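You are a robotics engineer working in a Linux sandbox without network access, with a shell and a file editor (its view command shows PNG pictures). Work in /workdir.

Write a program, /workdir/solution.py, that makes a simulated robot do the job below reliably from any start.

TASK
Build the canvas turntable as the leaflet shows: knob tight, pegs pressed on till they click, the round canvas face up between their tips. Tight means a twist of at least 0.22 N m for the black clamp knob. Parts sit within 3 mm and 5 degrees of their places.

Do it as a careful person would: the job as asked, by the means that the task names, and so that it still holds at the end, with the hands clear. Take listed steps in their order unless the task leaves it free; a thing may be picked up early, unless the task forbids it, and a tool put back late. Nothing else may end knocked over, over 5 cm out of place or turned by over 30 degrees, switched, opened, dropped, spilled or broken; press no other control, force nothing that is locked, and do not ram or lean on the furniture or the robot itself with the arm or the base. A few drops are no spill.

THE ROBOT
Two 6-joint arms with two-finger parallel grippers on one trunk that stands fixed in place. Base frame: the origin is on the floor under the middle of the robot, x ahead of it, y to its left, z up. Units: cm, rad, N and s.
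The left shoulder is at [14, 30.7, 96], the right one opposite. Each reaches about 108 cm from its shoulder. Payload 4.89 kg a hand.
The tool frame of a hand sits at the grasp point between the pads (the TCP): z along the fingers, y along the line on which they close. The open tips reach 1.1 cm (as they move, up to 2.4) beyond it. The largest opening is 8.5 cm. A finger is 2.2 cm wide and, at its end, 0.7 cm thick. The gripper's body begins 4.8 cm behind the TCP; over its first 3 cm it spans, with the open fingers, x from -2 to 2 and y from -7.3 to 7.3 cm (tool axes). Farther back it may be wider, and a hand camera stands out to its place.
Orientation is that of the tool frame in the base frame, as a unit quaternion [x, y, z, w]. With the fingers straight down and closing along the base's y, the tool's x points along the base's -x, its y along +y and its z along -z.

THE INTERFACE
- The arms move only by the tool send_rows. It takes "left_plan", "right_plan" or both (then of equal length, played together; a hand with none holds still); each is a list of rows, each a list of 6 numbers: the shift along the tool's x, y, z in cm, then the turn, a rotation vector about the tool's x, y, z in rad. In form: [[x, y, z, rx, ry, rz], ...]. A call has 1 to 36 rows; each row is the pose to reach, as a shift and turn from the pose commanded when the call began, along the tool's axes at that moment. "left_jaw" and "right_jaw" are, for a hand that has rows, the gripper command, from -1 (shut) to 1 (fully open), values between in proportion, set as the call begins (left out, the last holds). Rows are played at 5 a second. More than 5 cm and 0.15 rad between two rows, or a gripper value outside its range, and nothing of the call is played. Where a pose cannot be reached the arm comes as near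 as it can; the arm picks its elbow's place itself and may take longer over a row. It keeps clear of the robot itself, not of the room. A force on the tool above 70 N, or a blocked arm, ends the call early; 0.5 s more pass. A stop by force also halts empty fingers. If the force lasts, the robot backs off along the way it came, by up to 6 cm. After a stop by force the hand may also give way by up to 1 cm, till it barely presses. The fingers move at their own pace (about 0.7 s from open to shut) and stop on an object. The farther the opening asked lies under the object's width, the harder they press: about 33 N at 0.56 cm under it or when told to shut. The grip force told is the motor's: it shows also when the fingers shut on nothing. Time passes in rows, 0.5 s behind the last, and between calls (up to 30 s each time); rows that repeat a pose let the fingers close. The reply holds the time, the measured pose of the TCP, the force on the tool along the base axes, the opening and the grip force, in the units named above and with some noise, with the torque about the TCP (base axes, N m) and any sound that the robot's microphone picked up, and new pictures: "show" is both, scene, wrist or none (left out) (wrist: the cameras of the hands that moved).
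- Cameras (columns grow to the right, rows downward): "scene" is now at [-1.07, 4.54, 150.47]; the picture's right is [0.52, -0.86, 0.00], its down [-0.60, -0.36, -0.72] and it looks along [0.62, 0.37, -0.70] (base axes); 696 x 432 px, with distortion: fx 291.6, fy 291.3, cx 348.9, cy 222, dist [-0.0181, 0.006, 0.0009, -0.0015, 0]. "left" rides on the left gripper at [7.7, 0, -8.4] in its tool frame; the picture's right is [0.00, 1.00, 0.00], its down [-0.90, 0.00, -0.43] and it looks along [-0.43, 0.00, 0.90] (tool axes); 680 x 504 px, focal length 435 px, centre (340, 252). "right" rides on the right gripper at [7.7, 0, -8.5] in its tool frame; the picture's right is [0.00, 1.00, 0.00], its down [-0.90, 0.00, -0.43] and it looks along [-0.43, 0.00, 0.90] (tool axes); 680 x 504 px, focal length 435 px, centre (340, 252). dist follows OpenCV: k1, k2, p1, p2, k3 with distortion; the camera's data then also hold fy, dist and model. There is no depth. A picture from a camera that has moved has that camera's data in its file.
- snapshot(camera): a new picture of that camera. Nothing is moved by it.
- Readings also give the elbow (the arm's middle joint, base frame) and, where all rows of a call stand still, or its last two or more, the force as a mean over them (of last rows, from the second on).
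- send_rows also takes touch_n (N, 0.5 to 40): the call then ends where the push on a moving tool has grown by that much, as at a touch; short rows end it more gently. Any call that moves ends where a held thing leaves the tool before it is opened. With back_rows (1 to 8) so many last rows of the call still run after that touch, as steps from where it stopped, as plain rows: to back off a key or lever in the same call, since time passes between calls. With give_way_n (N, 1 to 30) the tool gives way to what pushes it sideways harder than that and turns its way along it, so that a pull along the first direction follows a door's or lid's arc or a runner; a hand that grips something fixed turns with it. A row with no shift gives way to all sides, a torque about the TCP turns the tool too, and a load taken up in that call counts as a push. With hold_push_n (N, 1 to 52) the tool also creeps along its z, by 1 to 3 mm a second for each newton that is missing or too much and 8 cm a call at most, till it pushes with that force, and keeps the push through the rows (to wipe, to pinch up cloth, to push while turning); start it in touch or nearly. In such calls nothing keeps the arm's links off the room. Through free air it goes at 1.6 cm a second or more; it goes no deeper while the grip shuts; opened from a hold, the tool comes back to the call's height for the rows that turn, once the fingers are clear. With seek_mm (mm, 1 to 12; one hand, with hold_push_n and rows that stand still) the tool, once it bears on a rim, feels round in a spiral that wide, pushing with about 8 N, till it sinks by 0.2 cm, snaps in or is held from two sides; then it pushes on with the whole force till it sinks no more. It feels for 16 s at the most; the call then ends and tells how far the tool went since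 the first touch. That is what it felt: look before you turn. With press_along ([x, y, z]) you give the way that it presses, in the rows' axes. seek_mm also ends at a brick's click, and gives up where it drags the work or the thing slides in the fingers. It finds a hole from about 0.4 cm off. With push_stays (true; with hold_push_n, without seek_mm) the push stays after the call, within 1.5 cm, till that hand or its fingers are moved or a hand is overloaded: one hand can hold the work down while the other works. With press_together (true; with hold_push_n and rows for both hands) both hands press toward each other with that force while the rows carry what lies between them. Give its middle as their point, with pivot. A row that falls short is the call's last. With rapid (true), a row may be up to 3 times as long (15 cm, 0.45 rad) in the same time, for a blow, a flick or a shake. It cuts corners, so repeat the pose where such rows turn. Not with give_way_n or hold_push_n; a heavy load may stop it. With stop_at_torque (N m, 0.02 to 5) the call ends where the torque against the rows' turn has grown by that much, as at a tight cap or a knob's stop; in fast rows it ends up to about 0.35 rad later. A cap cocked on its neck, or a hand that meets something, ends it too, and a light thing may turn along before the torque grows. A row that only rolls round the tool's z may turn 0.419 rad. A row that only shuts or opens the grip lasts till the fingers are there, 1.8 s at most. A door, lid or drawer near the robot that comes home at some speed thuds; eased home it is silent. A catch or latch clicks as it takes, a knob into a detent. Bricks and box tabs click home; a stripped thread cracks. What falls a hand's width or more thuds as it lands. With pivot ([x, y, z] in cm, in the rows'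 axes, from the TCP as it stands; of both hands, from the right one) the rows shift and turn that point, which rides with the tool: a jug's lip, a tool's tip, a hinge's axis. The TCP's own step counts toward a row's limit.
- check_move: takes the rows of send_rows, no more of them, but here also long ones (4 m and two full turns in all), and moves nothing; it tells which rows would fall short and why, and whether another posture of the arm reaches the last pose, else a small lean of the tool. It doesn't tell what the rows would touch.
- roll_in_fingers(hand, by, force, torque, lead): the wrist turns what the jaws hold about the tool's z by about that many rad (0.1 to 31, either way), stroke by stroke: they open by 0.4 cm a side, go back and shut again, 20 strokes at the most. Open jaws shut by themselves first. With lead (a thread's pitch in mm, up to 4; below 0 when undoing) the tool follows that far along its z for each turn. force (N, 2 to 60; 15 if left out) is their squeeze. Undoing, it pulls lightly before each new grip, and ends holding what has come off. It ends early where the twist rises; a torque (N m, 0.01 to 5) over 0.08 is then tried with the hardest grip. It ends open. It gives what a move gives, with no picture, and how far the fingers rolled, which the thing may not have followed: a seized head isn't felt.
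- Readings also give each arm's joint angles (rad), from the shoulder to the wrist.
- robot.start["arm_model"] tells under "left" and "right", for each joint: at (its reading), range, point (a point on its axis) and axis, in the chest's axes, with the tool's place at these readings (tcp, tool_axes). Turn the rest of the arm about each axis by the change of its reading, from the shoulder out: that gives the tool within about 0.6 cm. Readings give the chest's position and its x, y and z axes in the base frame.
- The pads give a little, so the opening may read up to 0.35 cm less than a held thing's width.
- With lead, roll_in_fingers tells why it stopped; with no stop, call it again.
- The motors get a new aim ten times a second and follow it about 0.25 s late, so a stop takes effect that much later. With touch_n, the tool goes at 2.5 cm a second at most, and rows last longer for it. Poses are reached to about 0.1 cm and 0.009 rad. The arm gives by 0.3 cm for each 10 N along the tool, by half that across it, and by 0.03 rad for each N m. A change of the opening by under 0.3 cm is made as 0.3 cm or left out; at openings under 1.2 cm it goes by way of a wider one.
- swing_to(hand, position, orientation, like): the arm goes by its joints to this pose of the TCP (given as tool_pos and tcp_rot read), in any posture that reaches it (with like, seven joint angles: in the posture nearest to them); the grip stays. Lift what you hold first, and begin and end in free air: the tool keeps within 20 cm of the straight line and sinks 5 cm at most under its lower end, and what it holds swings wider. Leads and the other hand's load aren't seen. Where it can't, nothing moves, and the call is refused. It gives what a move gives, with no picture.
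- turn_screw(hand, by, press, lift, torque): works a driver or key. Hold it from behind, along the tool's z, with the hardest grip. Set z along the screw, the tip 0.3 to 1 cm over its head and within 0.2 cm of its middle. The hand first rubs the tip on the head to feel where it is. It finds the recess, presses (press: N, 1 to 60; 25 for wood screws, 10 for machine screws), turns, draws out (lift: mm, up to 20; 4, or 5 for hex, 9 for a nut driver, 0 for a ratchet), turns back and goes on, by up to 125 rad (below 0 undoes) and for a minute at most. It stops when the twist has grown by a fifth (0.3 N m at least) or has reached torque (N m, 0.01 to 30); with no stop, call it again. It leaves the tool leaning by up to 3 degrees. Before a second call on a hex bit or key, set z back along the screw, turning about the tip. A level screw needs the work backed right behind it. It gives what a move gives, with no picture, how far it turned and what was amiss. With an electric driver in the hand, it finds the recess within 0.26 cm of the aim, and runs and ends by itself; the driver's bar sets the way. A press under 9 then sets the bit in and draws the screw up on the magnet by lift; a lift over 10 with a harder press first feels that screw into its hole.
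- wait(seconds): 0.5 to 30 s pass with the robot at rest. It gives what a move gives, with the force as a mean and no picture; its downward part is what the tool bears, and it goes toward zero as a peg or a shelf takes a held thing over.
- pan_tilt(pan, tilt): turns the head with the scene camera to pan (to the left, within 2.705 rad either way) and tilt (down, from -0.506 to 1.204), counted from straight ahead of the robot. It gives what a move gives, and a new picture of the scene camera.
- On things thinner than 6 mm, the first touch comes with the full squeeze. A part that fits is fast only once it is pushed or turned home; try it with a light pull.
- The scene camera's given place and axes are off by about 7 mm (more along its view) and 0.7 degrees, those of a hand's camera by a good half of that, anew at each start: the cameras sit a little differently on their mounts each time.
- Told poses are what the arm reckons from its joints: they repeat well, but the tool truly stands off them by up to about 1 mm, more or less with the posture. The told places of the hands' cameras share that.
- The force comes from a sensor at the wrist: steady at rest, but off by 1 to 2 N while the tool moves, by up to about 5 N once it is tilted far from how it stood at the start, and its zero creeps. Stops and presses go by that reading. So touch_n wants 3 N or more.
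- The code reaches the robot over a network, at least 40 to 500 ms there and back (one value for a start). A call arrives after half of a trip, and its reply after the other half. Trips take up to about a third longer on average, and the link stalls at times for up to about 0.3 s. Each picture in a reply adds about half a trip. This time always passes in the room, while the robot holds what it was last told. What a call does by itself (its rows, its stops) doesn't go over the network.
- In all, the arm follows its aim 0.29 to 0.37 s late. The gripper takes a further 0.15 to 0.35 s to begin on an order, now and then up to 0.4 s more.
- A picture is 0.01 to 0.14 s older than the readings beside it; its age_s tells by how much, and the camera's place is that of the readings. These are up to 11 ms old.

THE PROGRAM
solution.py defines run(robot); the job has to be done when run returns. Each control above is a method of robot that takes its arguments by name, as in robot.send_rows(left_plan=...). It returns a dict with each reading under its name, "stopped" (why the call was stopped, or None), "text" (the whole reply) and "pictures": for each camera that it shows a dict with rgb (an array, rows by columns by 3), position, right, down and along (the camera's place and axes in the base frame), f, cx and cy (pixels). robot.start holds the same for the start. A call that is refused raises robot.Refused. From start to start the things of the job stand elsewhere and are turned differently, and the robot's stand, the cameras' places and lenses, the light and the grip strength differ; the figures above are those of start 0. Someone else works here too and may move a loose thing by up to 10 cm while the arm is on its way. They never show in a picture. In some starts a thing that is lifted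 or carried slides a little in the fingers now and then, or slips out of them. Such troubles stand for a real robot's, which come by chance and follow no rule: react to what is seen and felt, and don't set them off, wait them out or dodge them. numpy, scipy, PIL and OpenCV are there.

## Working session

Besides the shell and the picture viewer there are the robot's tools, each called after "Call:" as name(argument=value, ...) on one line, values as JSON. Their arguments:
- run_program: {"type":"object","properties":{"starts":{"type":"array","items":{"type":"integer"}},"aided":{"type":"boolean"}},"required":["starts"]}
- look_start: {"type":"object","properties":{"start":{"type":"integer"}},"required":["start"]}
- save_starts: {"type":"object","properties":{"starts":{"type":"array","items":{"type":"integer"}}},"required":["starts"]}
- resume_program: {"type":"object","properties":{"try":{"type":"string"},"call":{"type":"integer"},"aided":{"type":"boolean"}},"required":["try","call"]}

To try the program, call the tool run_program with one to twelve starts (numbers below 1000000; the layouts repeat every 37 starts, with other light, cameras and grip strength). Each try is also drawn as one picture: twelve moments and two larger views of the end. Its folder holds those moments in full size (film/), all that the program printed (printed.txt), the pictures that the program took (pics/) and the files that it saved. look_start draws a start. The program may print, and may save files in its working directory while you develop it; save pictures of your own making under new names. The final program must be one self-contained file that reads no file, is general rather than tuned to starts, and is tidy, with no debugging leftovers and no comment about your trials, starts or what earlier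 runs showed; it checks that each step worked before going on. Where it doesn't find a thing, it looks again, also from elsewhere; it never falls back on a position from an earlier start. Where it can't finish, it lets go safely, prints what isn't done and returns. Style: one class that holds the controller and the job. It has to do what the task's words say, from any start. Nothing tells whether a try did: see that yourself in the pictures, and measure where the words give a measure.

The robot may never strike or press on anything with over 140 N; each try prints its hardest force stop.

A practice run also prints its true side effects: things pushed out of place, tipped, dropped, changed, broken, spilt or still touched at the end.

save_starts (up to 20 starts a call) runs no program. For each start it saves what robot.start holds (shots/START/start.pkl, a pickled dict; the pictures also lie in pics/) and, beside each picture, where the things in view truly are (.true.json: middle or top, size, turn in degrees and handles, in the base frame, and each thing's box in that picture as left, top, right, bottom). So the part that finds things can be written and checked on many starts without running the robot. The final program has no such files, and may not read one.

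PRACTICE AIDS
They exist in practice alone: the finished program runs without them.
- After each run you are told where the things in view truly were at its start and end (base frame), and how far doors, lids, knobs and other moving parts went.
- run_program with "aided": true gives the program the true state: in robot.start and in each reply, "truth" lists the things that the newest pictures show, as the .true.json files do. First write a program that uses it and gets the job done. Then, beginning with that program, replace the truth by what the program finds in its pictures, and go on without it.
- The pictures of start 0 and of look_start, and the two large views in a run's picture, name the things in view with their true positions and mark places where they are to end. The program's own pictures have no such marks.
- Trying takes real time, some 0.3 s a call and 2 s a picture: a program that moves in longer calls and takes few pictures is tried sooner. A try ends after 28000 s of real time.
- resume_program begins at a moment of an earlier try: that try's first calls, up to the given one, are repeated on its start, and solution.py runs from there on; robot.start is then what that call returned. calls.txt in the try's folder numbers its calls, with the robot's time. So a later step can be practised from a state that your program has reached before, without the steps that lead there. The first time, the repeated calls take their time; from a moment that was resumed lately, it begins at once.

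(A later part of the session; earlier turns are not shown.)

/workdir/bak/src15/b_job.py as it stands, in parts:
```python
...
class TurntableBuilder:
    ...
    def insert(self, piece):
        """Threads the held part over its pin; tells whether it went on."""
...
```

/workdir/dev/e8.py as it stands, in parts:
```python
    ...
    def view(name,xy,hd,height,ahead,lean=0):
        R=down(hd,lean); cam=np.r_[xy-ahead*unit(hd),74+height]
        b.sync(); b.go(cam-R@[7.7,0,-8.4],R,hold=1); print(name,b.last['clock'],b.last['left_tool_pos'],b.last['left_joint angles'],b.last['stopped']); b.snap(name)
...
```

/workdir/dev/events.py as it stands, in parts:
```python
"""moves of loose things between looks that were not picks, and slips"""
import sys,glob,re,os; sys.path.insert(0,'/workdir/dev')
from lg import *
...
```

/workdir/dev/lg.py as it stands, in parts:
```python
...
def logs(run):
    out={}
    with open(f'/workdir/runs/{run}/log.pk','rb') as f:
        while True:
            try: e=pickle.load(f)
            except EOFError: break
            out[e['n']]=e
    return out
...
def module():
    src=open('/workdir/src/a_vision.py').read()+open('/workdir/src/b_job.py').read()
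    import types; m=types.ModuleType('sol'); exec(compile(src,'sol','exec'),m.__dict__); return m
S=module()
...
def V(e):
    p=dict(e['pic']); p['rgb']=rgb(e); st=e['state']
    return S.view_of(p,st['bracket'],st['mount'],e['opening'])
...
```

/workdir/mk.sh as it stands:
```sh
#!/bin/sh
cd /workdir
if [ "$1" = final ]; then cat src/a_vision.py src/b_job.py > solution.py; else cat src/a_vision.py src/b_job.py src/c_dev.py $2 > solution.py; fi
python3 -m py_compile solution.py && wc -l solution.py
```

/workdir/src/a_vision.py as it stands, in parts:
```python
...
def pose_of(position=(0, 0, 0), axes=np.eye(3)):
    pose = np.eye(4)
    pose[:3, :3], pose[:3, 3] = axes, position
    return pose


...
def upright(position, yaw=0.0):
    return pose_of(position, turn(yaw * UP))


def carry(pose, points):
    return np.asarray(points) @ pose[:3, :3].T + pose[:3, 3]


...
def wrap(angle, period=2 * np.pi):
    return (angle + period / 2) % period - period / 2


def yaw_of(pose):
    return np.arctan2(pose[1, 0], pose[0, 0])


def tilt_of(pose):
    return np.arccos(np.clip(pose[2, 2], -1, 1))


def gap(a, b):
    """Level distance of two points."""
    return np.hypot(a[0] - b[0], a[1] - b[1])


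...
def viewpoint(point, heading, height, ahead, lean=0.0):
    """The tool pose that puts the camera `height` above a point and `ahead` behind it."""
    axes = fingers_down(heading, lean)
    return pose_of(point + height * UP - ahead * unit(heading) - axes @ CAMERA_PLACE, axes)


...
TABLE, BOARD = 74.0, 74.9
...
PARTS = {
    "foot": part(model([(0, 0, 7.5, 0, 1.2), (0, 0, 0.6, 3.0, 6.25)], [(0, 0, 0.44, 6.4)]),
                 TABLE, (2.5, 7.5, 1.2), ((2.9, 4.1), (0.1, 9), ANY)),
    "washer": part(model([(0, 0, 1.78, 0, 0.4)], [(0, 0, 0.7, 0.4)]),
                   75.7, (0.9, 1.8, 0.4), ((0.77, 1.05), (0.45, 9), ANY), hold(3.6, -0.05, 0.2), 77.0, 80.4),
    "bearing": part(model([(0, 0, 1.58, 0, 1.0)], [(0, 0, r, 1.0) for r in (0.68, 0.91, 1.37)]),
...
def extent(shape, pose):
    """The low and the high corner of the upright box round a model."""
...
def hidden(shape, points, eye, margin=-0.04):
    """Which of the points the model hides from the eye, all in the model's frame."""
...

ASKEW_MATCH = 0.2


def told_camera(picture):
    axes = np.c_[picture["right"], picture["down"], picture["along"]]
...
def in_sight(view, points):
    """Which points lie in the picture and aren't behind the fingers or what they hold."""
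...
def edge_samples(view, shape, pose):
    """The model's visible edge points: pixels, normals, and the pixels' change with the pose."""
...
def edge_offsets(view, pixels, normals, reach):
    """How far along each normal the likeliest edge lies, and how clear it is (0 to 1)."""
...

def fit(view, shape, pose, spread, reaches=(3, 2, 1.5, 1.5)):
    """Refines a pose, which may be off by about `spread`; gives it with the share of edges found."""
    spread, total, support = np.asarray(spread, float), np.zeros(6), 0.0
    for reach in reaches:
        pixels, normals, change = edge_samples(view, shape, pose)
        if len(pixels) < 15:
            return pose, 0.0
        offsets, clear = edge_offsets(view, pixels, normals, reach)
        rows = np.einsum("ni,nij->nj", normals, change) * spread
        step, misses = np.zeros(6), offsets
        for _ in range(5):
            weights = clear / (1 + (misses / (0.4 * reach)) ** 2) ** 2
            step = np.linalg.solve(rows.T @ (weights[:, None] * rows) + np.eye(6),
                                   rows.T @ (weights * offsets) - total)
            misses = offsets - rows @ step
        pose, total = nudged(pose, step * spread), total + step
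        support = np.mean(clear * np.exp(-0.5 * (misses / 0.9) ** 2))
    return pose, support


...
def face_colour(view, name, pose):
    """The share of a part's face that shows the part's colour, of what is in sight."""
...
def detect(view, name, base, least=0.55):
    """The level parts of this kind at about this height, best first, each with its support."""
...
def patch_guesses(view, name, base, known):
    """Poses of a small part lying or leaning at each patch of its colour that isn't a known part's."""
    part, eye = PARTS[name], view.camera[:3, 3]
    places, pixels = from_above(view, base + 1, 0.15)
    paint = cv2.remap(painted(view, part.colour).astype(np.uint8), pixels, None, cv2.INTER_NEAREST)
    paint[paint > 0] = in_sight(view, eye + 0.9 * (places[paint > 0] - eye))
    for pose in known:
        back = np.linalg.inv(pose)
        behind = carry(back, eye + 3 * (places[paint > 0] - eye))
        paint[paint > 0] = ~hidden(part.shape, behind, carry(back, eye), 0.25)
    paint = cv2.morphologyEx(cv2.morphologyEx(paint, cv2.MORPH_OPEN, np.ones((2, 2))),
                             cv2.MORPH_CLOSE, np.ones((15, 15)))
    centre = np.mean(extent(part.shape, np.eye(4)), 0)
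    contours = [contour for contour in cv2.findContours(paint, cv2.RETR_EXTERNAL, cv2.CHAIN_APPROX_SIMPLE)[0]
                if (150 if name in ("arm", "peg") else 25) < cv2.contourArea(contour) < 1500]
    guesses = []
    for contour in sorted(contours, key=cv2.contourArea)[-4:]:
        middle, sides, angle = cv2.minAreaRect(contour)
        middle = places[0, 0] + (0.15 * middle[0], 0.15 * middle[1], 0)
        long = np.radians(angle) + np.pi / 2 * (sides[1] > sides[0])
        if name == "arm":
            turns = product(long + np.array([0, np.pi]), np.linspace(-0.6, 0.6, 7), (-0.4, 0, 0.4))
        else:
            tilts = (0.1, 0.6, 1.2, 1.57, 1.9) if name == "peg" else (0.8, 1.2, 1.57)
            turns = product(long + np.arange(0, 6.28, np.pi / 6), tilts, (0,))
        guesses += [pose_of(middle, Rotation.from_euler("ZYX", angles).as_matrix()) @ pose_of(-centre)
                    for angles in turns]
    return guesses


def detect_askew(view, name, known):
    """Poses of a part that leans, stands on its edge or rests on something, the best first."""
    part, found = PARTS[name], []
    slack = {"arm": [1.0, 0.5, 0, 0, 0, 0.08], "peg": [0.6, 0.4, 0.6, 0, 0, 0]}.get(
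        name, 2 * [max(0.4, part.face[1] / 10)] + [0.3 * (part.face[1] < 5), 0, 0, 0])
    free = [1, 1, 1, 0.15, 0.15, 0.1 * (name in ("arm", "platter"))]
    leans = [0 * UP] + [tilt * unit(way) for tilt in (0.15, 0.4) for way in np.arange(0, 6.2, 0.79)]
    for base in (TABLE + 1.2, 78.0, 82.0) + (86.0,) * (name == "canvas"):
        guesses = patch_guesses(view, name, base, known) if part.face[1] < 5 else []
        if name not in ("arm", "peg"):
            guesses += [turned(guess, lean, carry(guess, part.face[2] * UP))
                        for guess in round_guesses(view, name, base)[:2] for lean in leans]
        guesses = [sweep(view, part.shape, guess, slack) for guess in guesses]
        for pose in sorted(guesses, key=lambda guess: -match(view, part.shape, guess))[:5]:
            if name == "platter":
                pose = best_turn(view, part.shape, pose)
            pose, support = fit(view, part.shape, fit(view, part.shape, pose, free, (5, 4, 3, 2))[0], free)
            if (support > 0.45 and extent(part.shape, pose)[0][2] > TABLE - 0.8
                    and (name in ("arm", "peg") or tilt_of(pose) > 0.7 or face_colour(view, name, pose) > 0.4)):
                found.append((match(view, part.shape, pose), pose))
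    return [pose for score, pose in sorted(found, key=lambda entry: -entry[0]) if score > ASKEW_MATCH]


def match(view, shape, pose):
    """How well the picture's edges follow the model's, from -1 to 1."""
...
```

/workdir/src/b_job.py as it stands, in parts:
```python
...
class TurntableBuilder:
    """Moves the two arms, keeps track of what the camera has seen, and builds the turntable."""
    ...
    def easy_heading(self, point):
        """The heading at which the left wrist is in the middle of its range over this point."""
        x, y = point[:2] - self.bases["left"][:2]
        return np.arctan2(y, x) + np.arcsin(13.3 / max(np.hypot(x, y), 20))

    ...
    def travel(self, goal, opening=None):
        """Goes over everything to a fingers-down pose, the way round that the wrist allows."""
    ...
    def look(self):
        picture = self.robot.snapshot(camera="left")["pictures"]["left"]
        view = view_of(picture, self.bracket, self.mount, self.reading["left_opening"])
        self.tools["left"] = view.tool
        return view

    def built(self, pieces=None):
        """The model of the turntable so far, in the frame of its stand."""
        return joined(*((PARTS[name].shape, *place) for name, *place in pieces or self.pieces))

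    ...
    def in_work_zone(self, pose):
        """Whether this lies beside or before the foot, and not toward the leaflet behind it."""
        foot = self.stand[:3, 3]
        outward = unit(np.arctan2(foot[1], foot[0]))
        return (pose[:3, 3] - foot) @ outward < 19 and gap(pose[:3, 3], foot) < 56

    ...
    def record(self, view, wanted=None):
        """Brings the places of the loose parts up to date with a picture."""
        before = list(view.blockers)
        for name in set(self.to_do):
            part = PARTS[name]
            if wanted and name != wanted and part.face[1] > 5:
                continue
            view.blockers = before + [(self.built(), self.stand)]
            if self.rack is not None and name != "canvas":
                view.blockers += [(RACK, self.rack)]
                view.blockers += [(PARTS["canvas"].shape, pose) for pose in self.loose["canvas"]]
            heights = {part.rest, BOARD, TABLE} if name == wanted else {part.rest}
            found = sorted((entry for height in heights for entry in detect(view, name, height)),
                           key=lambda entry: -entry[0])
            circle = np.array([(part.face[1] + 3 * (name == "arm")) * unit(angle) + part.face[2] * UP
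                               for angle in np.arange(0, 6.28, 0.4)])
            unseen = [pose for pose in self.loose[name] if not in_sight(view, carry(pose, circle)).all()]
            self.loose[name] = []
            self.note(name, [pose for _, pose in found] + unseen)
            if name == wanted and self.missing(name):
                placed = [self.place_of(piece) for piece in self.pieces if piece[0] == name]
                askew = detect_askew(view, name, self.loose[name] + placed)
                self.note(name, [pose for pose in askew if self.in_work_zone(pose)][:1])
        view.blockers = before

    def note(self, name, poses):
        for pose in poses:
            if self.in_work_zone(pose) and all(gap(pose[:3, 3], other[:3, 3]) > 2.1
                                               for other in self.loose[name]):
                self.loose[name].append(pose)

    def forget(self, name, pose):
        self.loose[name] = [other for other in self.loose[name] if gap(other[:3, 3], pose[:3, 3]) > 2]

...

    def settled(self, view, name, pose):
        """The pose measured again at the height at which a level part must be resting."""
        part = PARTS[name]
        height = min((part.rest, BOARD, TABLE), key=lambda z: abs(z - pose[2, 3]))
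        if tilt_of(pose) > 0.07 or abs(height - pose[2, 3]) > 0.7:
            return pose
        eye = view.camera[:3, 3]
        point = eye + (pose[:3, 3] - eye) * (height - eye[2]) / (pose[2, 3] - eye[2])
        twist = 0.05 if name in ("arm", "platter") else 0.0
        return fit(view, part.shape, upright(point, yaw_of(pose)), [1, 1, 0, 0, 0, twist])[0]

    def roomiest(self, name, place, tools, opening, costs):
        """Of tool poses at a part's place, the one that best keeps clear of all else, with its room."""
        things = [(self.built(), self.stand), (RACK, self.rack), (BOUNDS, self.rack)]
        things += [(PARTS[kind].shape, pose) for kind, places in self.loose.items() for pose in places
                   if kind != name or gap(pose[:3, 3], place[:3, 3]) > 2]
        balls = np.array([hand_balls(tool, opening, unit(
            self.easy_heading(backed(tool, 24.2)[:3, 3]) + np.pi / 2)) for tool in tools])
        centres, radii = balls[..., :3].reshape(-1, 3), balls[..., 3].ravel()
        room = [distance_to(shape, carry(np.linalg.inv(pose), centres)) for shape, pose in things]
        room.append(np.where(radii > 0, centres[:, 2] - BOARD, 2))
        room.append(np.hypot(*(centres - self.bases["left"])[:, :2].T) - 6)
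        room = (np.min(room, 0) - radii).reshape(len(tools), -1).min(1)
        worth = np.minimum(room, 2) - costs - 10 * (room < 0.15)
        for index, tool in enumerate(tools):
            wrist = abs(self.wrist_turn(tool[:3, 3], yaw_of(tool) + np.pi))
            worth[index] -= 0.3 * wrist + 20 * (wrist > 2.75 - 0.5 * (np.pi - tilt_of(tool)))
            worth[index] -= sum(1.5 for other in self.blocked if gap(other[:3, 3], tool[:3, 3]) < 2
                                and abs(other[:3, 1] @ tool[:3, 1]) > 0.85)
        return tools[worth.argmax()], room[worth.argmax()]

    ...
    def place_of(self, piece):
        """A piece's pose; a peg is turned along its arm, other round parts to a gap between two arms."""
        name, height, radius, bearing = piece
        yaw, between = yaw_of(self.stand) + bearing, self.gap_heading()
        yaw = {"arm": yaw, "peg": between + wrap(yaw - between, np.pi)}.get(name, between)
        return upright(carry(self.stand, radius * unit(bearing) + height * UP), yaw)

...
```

```bash
cd /workdir; cat > /tmp/lib.py <<'EOF'
def sub(s,a,b,n=1):
    assert s.count(a)>=1, a
    assert n is None or s.count(a)==n, (a,s.count(a))
    return s.replace(a,b)
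def load(): return open('/workdir/src/a_vision.py').read(), open('/workdir/src/b_job.py').read()
def store(a,b): open('/workdir/src/a_vision.py','w').write(a); open('/workdir/src/b_job.py','w').write(b)
def block(s,start,end,new):
    i=s.index(start); j=s.index(end,i); return s[:i]+new+s[j:]
EOF
cp /tmp/lib.py dev/ed.py; cat > /tmp/p.py <<'EOF'
import sys; sys.path.insert(0,'/workdir/dev')
from ed import *
a,b=load()
a=block(a,'def fit(','        step, misses = np.zeros(6), offsets','''def fit(view, shape, pose, spread, reaches=(3, 2, 1.5, 1.5), others=()):
    """Refines a pose, which may be off by about `spread`; gives it with the share of edges found."""
    spread, total, support = np.asarray(spread, float), np.zeros(6), 0.0
    for reach in reaches:
        found = []
        for seen in (view, *others):
            pixels, normals, change = edge_samples(seen, shape, pose)
            if len(pixels) < 15:
                return pose, 0.0
            found.append((np.einsum("ni,nij->nj", normals, change) * spread,
                          *edge_offsets(seen, pixels, normals, reach)))
        rows, offsets, clear = map(np.concatenate, zip(*found))
''')
a=sub(a,'ASKEW_MATCH = 0.2\n\n\n','')
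a=sub(a,'''    paint[paint > 0] = in_sight(view, eye + 0.9 * (places[paint > 0] - eye))
    for pose in known:
        back = np.linalg.inv(pose)
        behind = carry(back, eye + 3 * (places[paint > 0] - eye))
        paint[paint > 0] = ~hidden(part.shape, behind, carry(back, eye), 0.25)
''','''    for shape, pose in view.blockers[:1] + known:
        back = np.linalg.inv(pose)
        behind = carry(back, eye + 3 * (places[paint > 0] - eye))
        paint[paint > 0] = ~hidden(shape, behind, carry(back, eye), 0.25)
''')
a=sub(a,'''            if (support > 0.45 and extent(part.shape, pose)[0][2] > TABLE - 0.8
                    and (name in ("arm", "peg") or tilt_of(pose) > 0.7 or face_colour(view, name, pose) > 0.4)):
                found.append((match(view, part.shape, pose), pose))
    return [pose for score, pose in sorted(found, key=lambda entry: -entry[0]) if score > ASKEW_MATCH]
''','''            low, high = extent(part.shape, pose)
            if (support > 0.45 and low[2] > TABLE - 1.5
                    and all(gap((low + high) / 2, np.mean(extent(*other), 0)) > 1.4 for other in known)
                    and (name in ("arm", "peg") or tilt_of(pose) > 0.7 or face_colour(view, name, pose) > 0.4)):
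                found.append((match(view, part.shape, pose), pose))
    return [pose for score, pose in sorted(found, key=lambda entry: -entry[0]) if score > 0.4]


def seen_twice(view, second, name, guesses):
    """The best pose for two pictures, from guesses made in the first, whose distance is unsure."""
    shape, found = PARTS[name].shape, []
    free = [1, 1, 1, 0.15, 0.15, 0.1 * (name in ("arm", "platter"))]
    for guess in guesses:
        ray = guess[:3, 3] - view.camera[:3, 3]
        pose = max((pose_of(share * ray) @ guess for share in np.arange(-0.12, 0.12, 0.006)),
                   key=lambda trial: match(second, shape, trial))
        for reaches in ((6, 5, 4, 3), (3, 2, 1.5, 1.5)):
            pose, _ = fit(view, shape, pose, free, reaches, [second])
        found.append(pose)
    return max(found, key=lambda pose: match(view, shape, pose) + match(second, shape, pose))
''')
a=sub(a,'''    """Poses of a part that leans, stands on its edge or rests on something, the best first."""''','''    """Poses of a part that leans, stands on its edge or rests on something, the best first.

    known: the models and poses of other things that it mustn't be mistaken for.
    """''')
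b=sub(b,'''                placed = [self.place_of(piece) for piece in self.pieces if piece[0] == name]
                askew = detect_askew(view, name, self.loose[name] + placed)
                self.note(name, [pose for pose in askew if self.in_work_zone(pose)][:1])
        view.blockers = before
''','''                self.note(name, self.askew(view, name)[:1])
        view.blockers = before

    def askew(self, view, name):
        """Poses of a part of this kind that isn't yet known and doesn't lie as it was laid out."""
        known = [(kind, pose) for kind, places in self.loose.items() for pose in places]
        known += [(piece[0], self.place_of(piece)) for piece in self.pieces if piece[0] == name]
        known = [(PARTS[kind].shape, pose) for kind, pose in known if PARTS[kind].face[1] < 5]
        return [pose for pose in detect_askew(view, name, known) if self.in_work_zone(pose)]
''')
b=block(b,'    def settled(','    def roomiest','''    def settled(self, view, name, pose):
        """A part's pose measured again: level on what bears it, or else with a second picture."""
        part, eye = PARTS[name], view.camera[:3, 3]
        height = min((part.rest, part.seat, BOARD, TABLE), key=lambda z: abs(z - pose[2, 3]))
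        point = eye + (pose[:3, 3] - eye) * (height - eye[2]) / (pose[2, 3] - eye[2])
        twist = 0.05 if name in ("arm", "platter") else 0.0
        best, _ = fit(view, part.shape, upright(point, yaw_of(pose)), [1, 1, 0, 0, 0, twist])
        self.forget(name, pose)
        if name == "canvas" or tilt_of(pose) > 0.07 or abs(height - pose[2, 3]) > 0.7:
            view.blockers.append((self.built(), self.stand))
            guesses = [guess for guess in self.askew(view, name) if gap(guess[:3, 3], point) < 5] + [pose]
            if match(view, part.shape, guesses[0]) > match(view, part.shape, best) + 0.1:
                heading = self.easy_heading(point)
                heading -= 1.2 * np.copysign(1, wrap(yaw_of(view.tool) + np.pi - heading))
                self.travel(viewpoint(point, heading, eye[2] - height, 8))
                second = self.look()
                second.blockers += view.blockers[1:]
                best = seen_twice(view, second, name, guesses[:6])
        self.loose[name].append(best)
        return best

''')
store(a,b)
EOF
python3 /tmp/p.py; ./mk.sh dev; cat > dev/s3.py <<'EOF'
import sys,time; sys.path.insert(0,'/workdir/dev')
from lg import *
def B(e):
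    b=S.TurntableBuilder.__new__(S.TurntableBuilder); b.__dict__.update(e['state']); b.pieces=[p for p in b.pieces if p[0]!='canvas']; return b
for run,name,ns in (('016_start41','washer',((49,31),(49,47),(37,39),(41,47))),('016_start41','canvas',((61,None),(37,None))),('016_start49','canvas',((340,338),(312,None),(338,350))),('016_start51','canvas',((365,371),(337,None))),('014_start46','canvas',((359,363),)),('016_start51','peg',((280,278),))):
    L=logs(run)
    for n,n2 in ns:
        e=L[n]; v=V(e); b=B(e); b.loose[name]=[p for p in b.loose[name] if name=='peg' and S.tilt_of(p)<.1]
        v.blockers.append((b.built(),b.stand))
        r=b.askew(v,name)
        tr=[(x['centre'],x['tilt']) for x in e['truth'] if x['name'].endswith(' '+name)]
        sh=S.PARTS[name].shape; f=lambda p:f"{np.mean(S.extent(sh,p),0)} {np.degrees(S.tilt_of(p)):.0f} m{S.match(v,sh,p):.2f}"
        print(run[-2:],n,name,[f(p) for p in r[:2]],'TRUE',tr)
        if name=='canvas':
            print('    level',[f(p) for h in (78.9,85.7,74.9) for _,p in S.detect(v,name,h)[:1]])
        if r and n2:
            t=time.process_time(); v2=V(L[n2]); v2.blockers.append((b.built(),b.stand)); print('    two',f(S.seen_twice(v,v2,name,r[:6])),f'{time.process_time()-t:.1f}s')
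EOF
python3 dev/s3.py
```

```text
1632 solution.py
41 49 washer ['[40.49 80.42 77.36] 91 m0.56', '[40.48 80.37 77.55] 89 m0.55'] TRUE [([40.4, 80.6, 76.7], 90)]
    two [40.56 80.75 76.31] 90 m0.72 0.3s
41 49 washer ['[40.49 80.42 77.36] 91 m0.56', '[40.48 80.37 77.55] 89 m0.55'] TRUE [([40.4, 80.6, 76.7], 90)]
    two [40.51 80.65 76.84] 89 m0.65 0.3s
41 37 washer [] TRUE []
41 41 washer ['[42.74 75.5  83.41] 95 m0.61', '[40.43 80.68 76.81] 85 m0.56'] TRUE [([40.4, 80.6, 76.7], 90)]
    two [40.55 80.65 76.8 ] 89 m0.60 0.2s
41 61 canvas ['[90.76 41.13 78.77] 13 m0.93', '[90.76 41.13 78.79] 13 m0.92'] TRUE [([90.5, 41.0, 78.8], 13)]
    level []
41 37 canvas ['[87.16 36.98 79.65] 0 m0.93', '[87.16 36.97 79.65] 0 m0.93'] TRUE [([86.9, 36.8, 79.7], 0)]
    level ['[87.16 36.98 79.64] 0 m0.93']
49 340 canvas ['[66.24 47.61 86.44] 2 m0.71', '[66.24 47.61 86.45] 2 m0.69'] TRUE [([66.3, 47.7, 86.6], 0)]
    level ['[66.19 47.67 86.55] 0 m0.65']
    two [66.29 47.63 86.46] 2 m0.69 0.8s
49 312 canvas ['[86.41 34.39 79.63] 2 m0.80', '[86.41 34.39 79.63] 2 m0.80'] TRUE [([86.4, 34.5, 79.7], 0)]
    level ['[86.33 34.43 79.66] 0 m0.77']
49 338 canvas ['[66.29 47.73 86.32] 2 m0.62', '[66.14 47.5  86.28] 16 m0.62'] TRUE [([66.3, 47.7, 86.6], 0)]
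    level ['[66.31 47.72 86.4 ] 0 m0.59']
    two [66.24 47.63 86.32] 2 m0.61 0.7s
51 365 canvas ['[61.81 45.24 86.6 ] 1 m0.76', '[61.8  45.24 86.6 ] 1 m0.76'] TRUE [([61.7, 45.2, 86.6], 0)]
    level ['[61.8  45.26 86.64] 0 m0.74']
    two [61.78 45.27 86.59] 1 m0.73 0.7s
51 337 canvas ['[89.09 36.07 79.24] 20 m0.65', '[89.33 36.11 78.86] 14 m0.58'] TRUE [([89.3, 36.2, 79.7], 0)]
    level ['[89.39 36.26 79.76] 0 m0.87']
46 359 canvas ['[59.72 51.56 86.95] 6 m0.90', '[59.72 51.57 86.96] 6 m0.89'] TRUE [([59.7, 51.5, 87.2], 5)]
    level ['[59.71 51.6  86.71] 0 m0.66']
    two [59.73 51.57 87.  ] 4 m0.88 0.7s
51 280 peg ['[56.09 30.67 75.35] 94 m0.68', '[56.2  30.69 75.05] 84 m0.67'] TRUE [([67.4, 51.5, 84.4], 1), ([55.8, 51.1, 84.4], 1), ([55.9, 30.2, 75.2], 91), ([78.9, 16.7, 77.2], 0)]
    two [56.15 30.69 75.22] 86 m0.72 0.5s
```

```bash
cd /workdir; ls; wc -l src/*.py solution.py; cat mk.sh
```

```text
__pycache__
bak
dev
mk.sh
pics
runs
shots
solution.py
src
start0
tab.py
v.png
v2.png
v3.png
   602 src/a_vision.py
   952 src/b_job.py
    78 src/c_dev.py
  1632 solution.py
  3264 total
#!/bin/sh
cd /workdir
if [ "$1" = final ]; then cat src/a_vision.py src/b_job.py > solution.py; else cat src/a_vision.py src/b_job.py src/c_dev.py $2 > solution.py; fi
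python3 -m py_compile solution.py && wc -l solution.py
```

```bash
cd /workdir; sed -n 1,420p src/a_vision.py
```

```text
"""Builds the canvas turntable with the left hand; the right hand only steadies the platter.

Lengths are in cm, angles in rad, forces in N.  A pose is a 4 x 4 matrix.  Every part is found by
its colour and measured by fitting the edges of its model to a picture of the left hand's camera.
"""
from contextlib import suppress
from itertools import product
from types import SimpleNamespace

import cv2
import numpy as np
from scipy.ndimage import gaussian_filter1d, maximum_filter
from scipy.optimize import least_squares
from scipy.spatial.transform import Rotation

# ---------------------------------------------------------------------------------------- geometry

UP = np.array([0.0, 0.0, 1.0])
CAMERA_PLACE = np.array([7.7, 0.0, -8.4])
CAMERA_AXES = Rotation.from_euler("YZ", [-0.4458, np.pi / 2]).as_matrix()


def pose_of(position=(0, 0, 0), axes=np.eye(3)):
    pose = np.eye(4)
    pose[:3, :3], pose[:3, 3] = axes, position
    return pose


def turn(vector):
    return Rotation.from_rotvec(vector).as_matrix()


def upright(position, yaw=0.0):
    return pose_of(position, turn(yaw * UP))


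def carry(pose, points):
    return np.asarray(points) @ pose[:3, :3].T + pose[:3, 3]


def unit(angle):
    return np.array([np.cos(angle), np.sin(angle), 0.0])


def wrap(angle, period=2 * np.pi):
    return (angle + period / 2) % period - period / 2


def yaw_of(pose):
    return np.arctan2(pose[1, 0], pose[0, 0])


def tilt_of(pose):
    return np.arccos(np.clip(pose[2, 2], -1, 1))


def gap(a, b):
    """Level distance of two points."""
    return np.hypot(a[0] - b[0], a[1] - b[1])


def fingers_down(heading, lean=0.0):
    """Tool axes with the camera facing `heading` and the fingers leaning that way by `lean`."""
    return turn(heading * UP) @ turn([0, -lean, 0]) @ np.diag([-1.0, 1.0, -1.0])


def finger_reach(opening):
    """How far the fingertips stand beyond the TCP."""
    return 2.4 - 5.7 * (1 - np.sqrt(1 - ((opening / 2 - 0.55) / 5.7) ** 2))


def raised(pose, height):
    return pose_of(pose[:3, 3] + height * UP, pose[:3, :3])


def backed(tool, distance):
    """The tool pose drawn back along its fingers."""
    return tool @ pose_of(-distance * UP)


def turned(pose, vector, point):
    """The pose turned by a rotation vector about a point."""
    return pose_of(point, turn(vector)) @ pose_of(-np.asarray(point)) @ pose


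def stretch(start, goal, step=4.0, swing=0.0):
    """Poses along the line from start to goal, which first turn by `swing` about the vertical."""
    shift, axes = goal[:3, 3] - start[:3, 3], start[:3, :3]
    rest = Rotation.from_matrix((turn(swing * UP) @ axes).T @ goal[:3, :3]).as_rotvec()
    count = np.ceil(max(np.linalg.norm(shift) / step, (abs(swing) + np.linalg.norm(rest)) / 0.135))
    return [pose_of(start[:3, 3] + s * shift, turn(s * swing * UP) @ axes @ turn(s * rest))
            for s in np.arange(1, count + 1) / max(count, 1)]


def viewpoint(point, heading, height, ahead, lean=0.0):
    """The tool pose that puts the camera `height` above a point and `ahead` behind it."""
    axes = fingers_down(heading, lean)
    return pose_of(point + height * UP - ahead * unit(heading) - axes @ CAMERA_PLACE, axes)


# ------------------------------------------------------------------------------------------ models


def model(posts=(), rings=(), slabs=()):
    """Upright cylinders (x, y, r, z0, z1), level circles (x, y, r, z), boxes (yaw, low, high)."""
    return SimpleNamespace(posts=list(posts), rings=list(rings), slabs=list(slabs))


def joined(*pieces):
    """One model of several, each given as (model, height, radius, bearing)."""
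    whole = model()
    for piece, z, radius, yaw in pieces:
        pose, shift = upright(radius * unit(yaw), yaw), np.array([radius, 0, z])
        for x, y, r, z0, z1 in piece.posts:
            whole.posts.append((*carry(pose, [x, y, 0])[:2], r, z0 + z, z1 + z))
        for x, y, r, z0 in piece.rings:
            whole.rings.append((*carry(pose, [x, y, 0])[:2], r, z0 + z))
        whole.slabs += [(yaw, low + shift, high + shift) for _, low, high in piece.slabs]
    return whole


def finger_model(opening):
    """Rough boxes round the fingers and their links, in the tool's frame."""
    half, tip = opening / 2, finger_reach(opening)
    boxes = [(1.2, half - 0.08, half + 0.9, 0.05), (1.2, half, half + 1.6, -1.0),
             (1.7, half + 0.2, half + 2.8, -3.0), (2.0, half + 0.2, 7.5, -4.6)]
    return model(slabs=[(yaw, np.array([-x, y0, -9.0]), np.array([x, y1, tip + end]))
                        for x, y0, y1, end in boxes for yaw in (0, np.pi)])


TABLE, BOARD = 74.0, 74.9
ROWS = np.pi / 4 + np.pi / 2 * np.arange(4)
PINS = [radius * unit(row)[:2] for row in ROWS for radius in (3.8, 5.8)]
ARM_RADIUS, STUD_RADIUS = 4.8, 8.3


def hold(width, tips, middle, play=1.4):
    """A way to hold a part: the opening, the heights of the fingertips and of the hold's middle."""
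    return SimpleNamespace(width=width, tips=tips, middle=middle, span=width + play)


def part(shape, rest, face, colour, held_by=None, seat=0.0, pin=0.0):
    """A model with its origin at the middle of its underside, and what the job needs to know.

    rest: its height as laid out; face: (inner radius, outer radius, height) of the face it is known
    by; colour: ranges of hue, chroma and lightness of that face; seat, pin: its height on the
    turntable, and the top of the pin that it goes over.
    """
    return SimpleNamespace(shape=shape, rest=rest, face=face, colour=colour, hold=held_by,
                           seat=seat, pin=pin)


ANY = (-9, 9)
PARTS = {
    "foot": part(model([(0, 0, 7.5, 0, 1.2), (0, 0, 0.6, 3.0, 6.25)], [(0, 0, 0.44, 6.4)]),
                 TABLE, (2.5, 7.5, 1.2), ((2.9, 4.1), (0.1, 9), ANY)),
    "washer": part(model([(0, 0, 1.78, 0, 0.4)], [(0, 0, 0.7, 0.4)]),
                   75.7, (0.9, 1.8, 0.4), ((0.77, 1.05), (0.45, 9), ANY), hold(3.6, -0.05, 0.2), 77.0, 80.4),
    "bearing": part(model([(0, 0, 1.58, 0, 1.0)], [(0, 0, r, 1.0) for r in (0.68, 0.91, 1.37)]),
                    BOARD, (0.95, 1.6, 1.0), ((-0.45, 0.5), (0.1, 9), ANY), hold(3.2, 0.2, 0.6), 77.4, 80.4),
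    "platter": part(model([(0, 0, 6.98, 2.2, 2.8), (0, 0, 1.3, 2.8, 4.68), (0, 0, 0.39, 4.7, 5.95)]
                          + [(x, y, 0.29, 2.8, 3.88) for x, y in PINS]),
                    75.7, (1.5, 7.0, 2.8), (ANY, (0, 0.14), (-0.6, 9)), hold(2.6, 3.05, 3.9), 78.4, 80.4),
    "arm": part(model([(3.5, 0, 0.3, 0.8, 1.7)], [(x, 0, 0.33, 0.8) for x in (-1, 1)],
                      [(0, np.array([-3.2, -1.1, 0]), np.array([5.0, 1.1, 0.8]))]),
                75.7, (0, 1.1, 0.8), ((4.6, 5.45), (0.3, 9), ANY), hold(2.2, 0.08, 0.4), 81.2, 82.4),
    "ring": part(model([(0, 0, 2.89, 0, 1.2)], [(0, 0, 1.36, 1.2)]),
                 BOARD, (1.6, 2.9, 1.2), ((1.06, 1.4), (0.55, 9), ANY), hold(5.8, 0.2, 0.7), 82.0, 83.1),
    "knob": part(model([(0, 0, 2.05, 0.56, 1.8)], [(0, 0, 0.41, 1.8)]),
                 BOARD, (0.6, 2.08, 1.8), (ANY, (0, 0.16), (-9, -0.55)), hold(4.1, 0.5, 1.2), 84.0, 84.5),
    "peg": part(model([(0, 0, 1.2, 0, 3.7)], [(0, 0, 0.3, 4.7)]),
                BOARD, (0, 1.2, 3.7), ((0.45, 0.88), (0.55, 9), ANY), hold(2.4, 1.0, 2.1), 82.0, 83.0),
    "canvas": part(model([(0, 0, 7.6, 0, 1.6)]),
                   78.9, (0, 7.6, 1.6), (ANY, (0, 0.12), (-0.6, 9)), hold(1.6, 0.0, 0.8), 85.7, 86.7),
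}
CANVAS_RIM = model([(0, 0, 7.6, 0, 1.2)], [(0, 0, 7.6, 1.33), (0, 0, 7.6, 1.48), (0, 0, 7.48, 1.6)])

# The canvas's rack, and the bounds of the room that the hand may use, from the middle of the rack.
RACK = model(slabs=[(yaw, np.array([-7, 3.6, 0]), np.array([7, 4.4, 4.9])) for yaw in (0, np.pi)])
BOUNDS = model(slabs=[(0, np.array([17, -90, 0]), np.array([90, 120, 40])),
                      (0, np.array([-90, -90, 0]), np.array([90, -16, 12])),
                      (0, np.array([-90, 90, 0]), np.array([90, 120, 60]))])


def hold_for(name, pose):
    """An upright peg is held by its tip, so that the fingertips can press on its shoulder."""
    return hold(0.6, 3.7, 4.2, 1.0) if name == "peg" and tilt_of(pose) < 0.3 else PARTS[name].hold


def extent(shape, pose):
    """The low and the high corner of the upright box round a model."""
    points = [r * unit(angle) + (x, y, z) for x, y, r, *heights in shape.posts for z in heights
              for angle in np.arange(0, 6.28, 0.2)]
    points += [turn(yaw * UP) @ corner for yaw, *ends in shape.slabs for corner in product(*zip(*ends))]
    points = carry(pose, points)
    return points.min(0), points.max(0)


def distance_to(shape, points):
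    """How far points lie outside a model (below 0: inside), in the model's frame."""
    beyond = [np.c_[np.hypot(*(points[:, :2] - (x, y)).T) - r,
                    np.maximum(z0 - points[:, 2], points[:, 2] - z1)] for x, y, r, z0, z1 in shape.posts]
    for yaw, low, high in shape.slabs:
        local = points @ turn(yaw * UP)
        beyond.append(np.maximum(low - local, local - high))
    return np.min([np.linalg.norm(np.maximum(b, 0), axis=1) + np.minimum(b.max(1), 0) for b in beyond], 0)


def hand_balls(tool, opening, across):
    """Balls (x, y, z, r) that outline the fingers, hand, camera and wrist; across: the elbow's axis."""
    half, tip = opening / 2, finger_reach(opening)
    balls = np.array([(share * x, side * (half + out), tip - back, 0)
                      for x, out, back in ((1.1, 0, 0), (1.1, 0.8, 0), (1.1, 1.5, 1.5), (1.4, 2.4, 3.2),
                                           (1.9, 3.6, 5), (2.0, 4.5, 7))
                      for share in (-1, -0.5, 0, 0.5, 1) for side in (-1, 1)]
                     + [(8.2, 0, -9.4, 2.9), (0, 0, -9.5, 4.2), (0, 0, -16, 4.2), (0, 0, -24.2, 6)])
    balls[:, :3] = carry(tool, balls[:, :3])
    link = np.cross(across, tool[:3, 2])
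    joint = balls[-1] + np.r_[10 * link / np.linalg.norm(link), 0]
    return np.vstack([balls, joint, joint + np.r_[12.7 * across, 0]])


def hidden(shape, points, eye, margin=-0.04):
    """Which of the points the model hides from the eye, all in the model's frame."""
    rays = eye - points + 1e-9
    result = np.zeros(len(points), bool)
    for x, y, r, z0, z1 in shape.posts:
        ends = (np.array([[z0 - margin], [z1 + margin]]) - points[:, 2]) / rays[:, 2]
        near, far = np.maximum(ends.min(0), 0), np.minimum(ends.max(0), 1)
        off, level = points[:, :2] - (x, y), rays[:, :2]
        along = np.clip(-(off * level).sum(1) / (level * level).sum(1), near, far)
        result |= (far > near) & (np.hypot(*(off + along[:, None] * level).T) < r + margin)
    for yaw, low, high in shape.slabs:
        axes = turn(yaw * UP)
        ends = (np.array([low - margin, high + margin])[:, None] - points @ axes) / (rays @ axes)
        result |= np.maximum(ends.min(0).max(1), 0) < np.minimum(ends.max(0).min(1), 1)
    return result


def outline(shape, eye, spacing):
    """Points and directions along those edges of the model that the eye can see."""
    circles, lines, points, ways = list(shape.rings), [], [], []
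    for x, y, r, z0, z1 in shape.posts:
        circles += [(x, y, r, z0), (x, y, r, z1)]
        distance = gap(eye, (x, y))
        if distance > 1.5 * r:
            for side in (-1, 1):
                angle = np.arctan2(eye[1] - y, eye[0] - x) + side * np.arccos(r / distance)
                foot = np.array([x, y, 0]) + r * unit(angle)
                lines.append((foot + z0 * UP, foot + z1 * UP))
    for yaw, low, high in shape.slabs:
        corners = [turn(yaw * UP) @ [a[0], b[1], 0]
                   for a, b in ((low, low), (high, low), (high, high), (low, high))]
        lines += [(corners[i - 1] + z * UP, corners[i] + z * UP)
                  for i in range(4) for z in (low[2], high[2])]
    for x, y, r, z in circles:
        angles = np.linspace(0, 2 * np.pi, int(np.clip(6.3 * r / spacing, 14, 90)), endpoint=False)
        c, s = np.cos(angles), np.sin(angles)
        points.append(np.c_[x + r * c, y + r * s, z + 0 * c])
        ways.append(np.c_[-s, c, 0 * c])
    for a, b in lines:
        length = np.linalg.norm(b - a)
        seen = np.linalg.norm(np.cross(b - a, eye - a)) / np.linalg.norm(eye - a)
        count = int(min(seen / spacing, 30))
        points.append(a + np.outer((np.arange(count) + 0.5) / max(count, 1), b - a))
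        ways.append(np.tile((b - a) / length, (count, 1)))
    points, ways = np.vstack(points), np.vstack(ways)
    shown = ~hidden(shape, points, eye)
    return points[shown], ways[shown]


# ------------------------------------------------------------------------------------------ vision


def told_camera(picture):
    axes = np.c_[picture["right"], picture["down"], picture["along"]]
    return pose_of(picture["position"], Rotation.from_matrix(axes).as_matrix())


def view_of(picture, bracket, mount, opening):
    """A picture with its colours and edges worked out.

    bracket: the camera's told pose on the tool; mount: its true pose, seen from the told one.
    """
    told = told_camera(picture)
    tool = told @ np.linalg.inv(bracket)
    smooth = cv2.GaussianBlur(picture["rgb"].astype(np.float32), (0, 0), 0.8)
    logs = np.log(smooth + 8)
    tone = np.dstack([logs[..., 0] - logs[..., 1], logs[..., 1] - logs[..., 2], logs.mean(2)])
    grey = (np.abs(tone[..., :2]).max(2) < 0.17) & (tone[..., 2] > 4.2) & (smooth.max(2) < 245)
    if grey.mean() > 0.02:
        tone -= np.median(tone[grey], 0)
    else:
        tone -= (0, 0.04, np.median(tone[..., 2]))
    colour = np.dstack([np.arctan2(tone[..., 1], tone[..., 0]),
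                        np.hypot(tone[..., 0], tone[..., 1]), tone[..., 2]])
    slopes = slopes_of(24 * np.sqrt(smooth + 4))
    noise = max(np.median(np.sqrt((slopes ** 2).sum((2, 3)))), 0.8)
    return SimpleNamespace(told=told, camera=told @ mount, tool=tool, f=picture["f"],
                           centre=np.array([picture["cx"], picture["cy"]]), smooth=smooth,
                           colour=colour, slopes=slopes, noise=noise, edges=edges_of(slopes, noise),
                           blockers=[(finger_model(opening), tool)])


def slopes_of(image):
    return np.stack([cv2.Sobel(image, cv2.CV_32F, 1, 0) / 8,
                     cv2.Sobel(image, cv2.CV_32F, 0, 1) / 8], -1)


def edges_of(slopes, noise):
    """Edge strength (0 to 1) and doubled edge angle of each pixel, as a complex number."""
    doubled = ((slopes[..., 0] + 1j * slopes[..., 1]) ** 2).sum(2)
    return doubled / (np.abs(doubled) + (3 * noise) ** 2)


def project(view, points):
    local = (points - view.camera[:3, 3]) @ view.camera[:3, :3]
    return local[..., :2] / np.maximum(local[..., 2:], 0.1) * view.f + view.centre


def in_sight(view, points):
    """Which points lie in the picture and aren't behind the fingers or what they hold."""
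    pixels = project(view, points)
    result = ((pixels > 3) & (pixels < np.array(view.edges.shape[::-1]) - 4)).all(1)
    for shape, pose in view.blockers:
        back = np.linalg.inv(pose)
        result &= ~hidden(shape, carry(back, points), carry(back, view.camera[:3, 3]), 0.04)
    return result


def painted(view, colour):
    """Which pixels have this colour."""
    (first, last), chroma, light = colour
    hue, strength, lightness = np.moveaxis(view.colour, 2, 0)
    return (((hue - first) % (2 * np.pi) < last - first) & (strength >= chroma[0])
            & (strength < chroma[1]) & (lightness > light[0]) & (lightness < light[1]))


def edge_samples(view, shape, pose):
    """The model's visible edge points: pixels, normals, and the pixels' change with the pose."""
    eye = carry(np.linalg.inv(pose), view.camera[:3, 3])
    points, ways = outline(shape, eye, 3.5 * np.linalg.norm(eye) / view.f)
    points, ways = carry(pose, points), ways @ pose[:3, :3].T
    shown = in_sight(view, points)
    points, ways = points[shown], ways[shown]
    pixels = project(view, points)
    along = project(view, points + 0.01 * ways) - pixels
    normals = along[:, ::-1] * (1, -1) / (np.hypot(*along.T)[:, None] + 1e-12)
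    moves = [axis + 0 * points for axis in pose[:3, :3].T]
    moves += [np.cross(axis, points - pose[:3, 3]) for axis in pose[:3, :3].T]
    change = np.stack([project(view, points + 1e-3 * move) - pixels for move in moves], -1) / 1e-3
    return pixels, normals, change


def nudged(pose, step):
    return pose @ pose_of(step[:3], turn(step[3:]))


def sweep(view, shape, pose, spans):
    """The pose on a grid within ±spans (the model's x, y, z and turns) whose edges match best."""
    pixels, normals, change = edge_samples(view, shape, pose)
    if len(pixels) < 15:
        return pose
    some = slice(None, None, 1 + len(pixels) // 260)
    pixels, normals, change = pixels[some], normals[some], change[some]
    speed = np.sqrt((change ** 2).sum(1).mean(0))
    counts = np.ceil(np.asarray(spans) * speed / 1.5)
    while np.prod(2 * counts + 1) > 9000:
        counts = np.floor(counts * 0.9)
    ticks = [np.linspace(-span, span, 2 * int(n) + 1) * (n > 0) for span, n in zip(spans, counts)]
    steps = np.stack(np.meshgrid(*ticks), -1).reshape(-1, 6)
    moved = (pixels[..., None] + change @ steps.T + 0.5).astype(int)
    rows, columns = view.edges.shape
    found = view.edges[moved[:, 1].clip(0, rows - 1), moved[:, 0].clip(0, columns - 1)]
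    score = ((normals[:, 0] - 1j * normals[:, 1]) ** 2 @ found).real
    return nudged(pose, steps[score.argmax()])


def edge_offsets(view, pixels, normals, reach):
    """How far along each normal the likeliest edge lies, and how clear it is (0 to 1)."""
    offsets = np.arange(-reach - 1, reach + 1.1, 0.5)
    spots = (pixels[:, None] + offsets[:, None] * normals[:, None]).astype(np.float32)
    slopes = [cv2.remap(np.ascontiguousarray(view.slopes[..., i]), spots[..., 0], spots[..., 1],
                        cv2.INTER_CUBIC) for i in (0, 1)]
    across = np.linalg.norm(slopes[0] * normals[:, :1, None] + slopes[1] * normals[:, 1:, None], axis=2)
    left, middle, right = across[:, :-2], across[:, 1:-1], across[:, 2:]
    clear = middle ** 2 / (middle ** 2 + (3 * view.noise) ** 2) * (middle > left) * (middle >= right)
    best = (clear * middle ** 0.25 * np.exp(-0.5 * (offsets[1:-1] / reach) ** 2)).argmax(1)
    left, middle, right, clear = (a[np.arange(len(best)), best] for a in (left, middle, right, clear))
    between = 0.25 * (right - left) / np.maximum(2 * middle - left - right, 1e-6)
    return offsets[1:-1][best] + between.clip(-0.5, 0.5), clear


def fit(view, shape, pose, spread, reaches=(3, 2, 1.5, 1.5), others=()):
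    """Refines a pose, which may be off by about `spread`; gives it with the share of edges found."""
    spread, total, support = np.asarray(spread, float), np.zeros(6), 0.0
    for reach in reaches:
        found = []
        for seen in (view, *others):
            pixels, normals, change = edge_samples(seen, shape, pose)
            if len(pixels) < 15:
                return pose, 0.0
            found.append((np.einsum("ni,nij->nj", normals, change) * spread,
                          *edge_offsets(seen, pixels, normals, reach)))
        rows, offsets, clear = map(np.concatenate, zip(*found))
        step, misses = np.zeros(6), offsets
        for _ in range(5):
            weights = clear / (1 + (misses / (0.4 * reach)) ** 2) ** 2
            step = np.linalg.solve(rows.T @ (weights[:, None] * rows) + np.eye(6),
                                   rows.T @ (weights * offsets) - total)
            misses = offsets - rows @ step
        pose, total = nudged(pose, step * spread), total + step
        support = np.mean(clear * np.exp(-0.5 * (misses / 0.9) ** 2))
    return pose, support


def between_ends(view, pose):
    """The pose of the canvas seen edge-on, shifted in its plane to where its two ends show."""
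    radius, thickness = 7.64, PARTS["canvas"].face[2]
    eye = carry(np.linalg.inv(pose), view.camera[:3, 3]) * (1, 1, 0)
```

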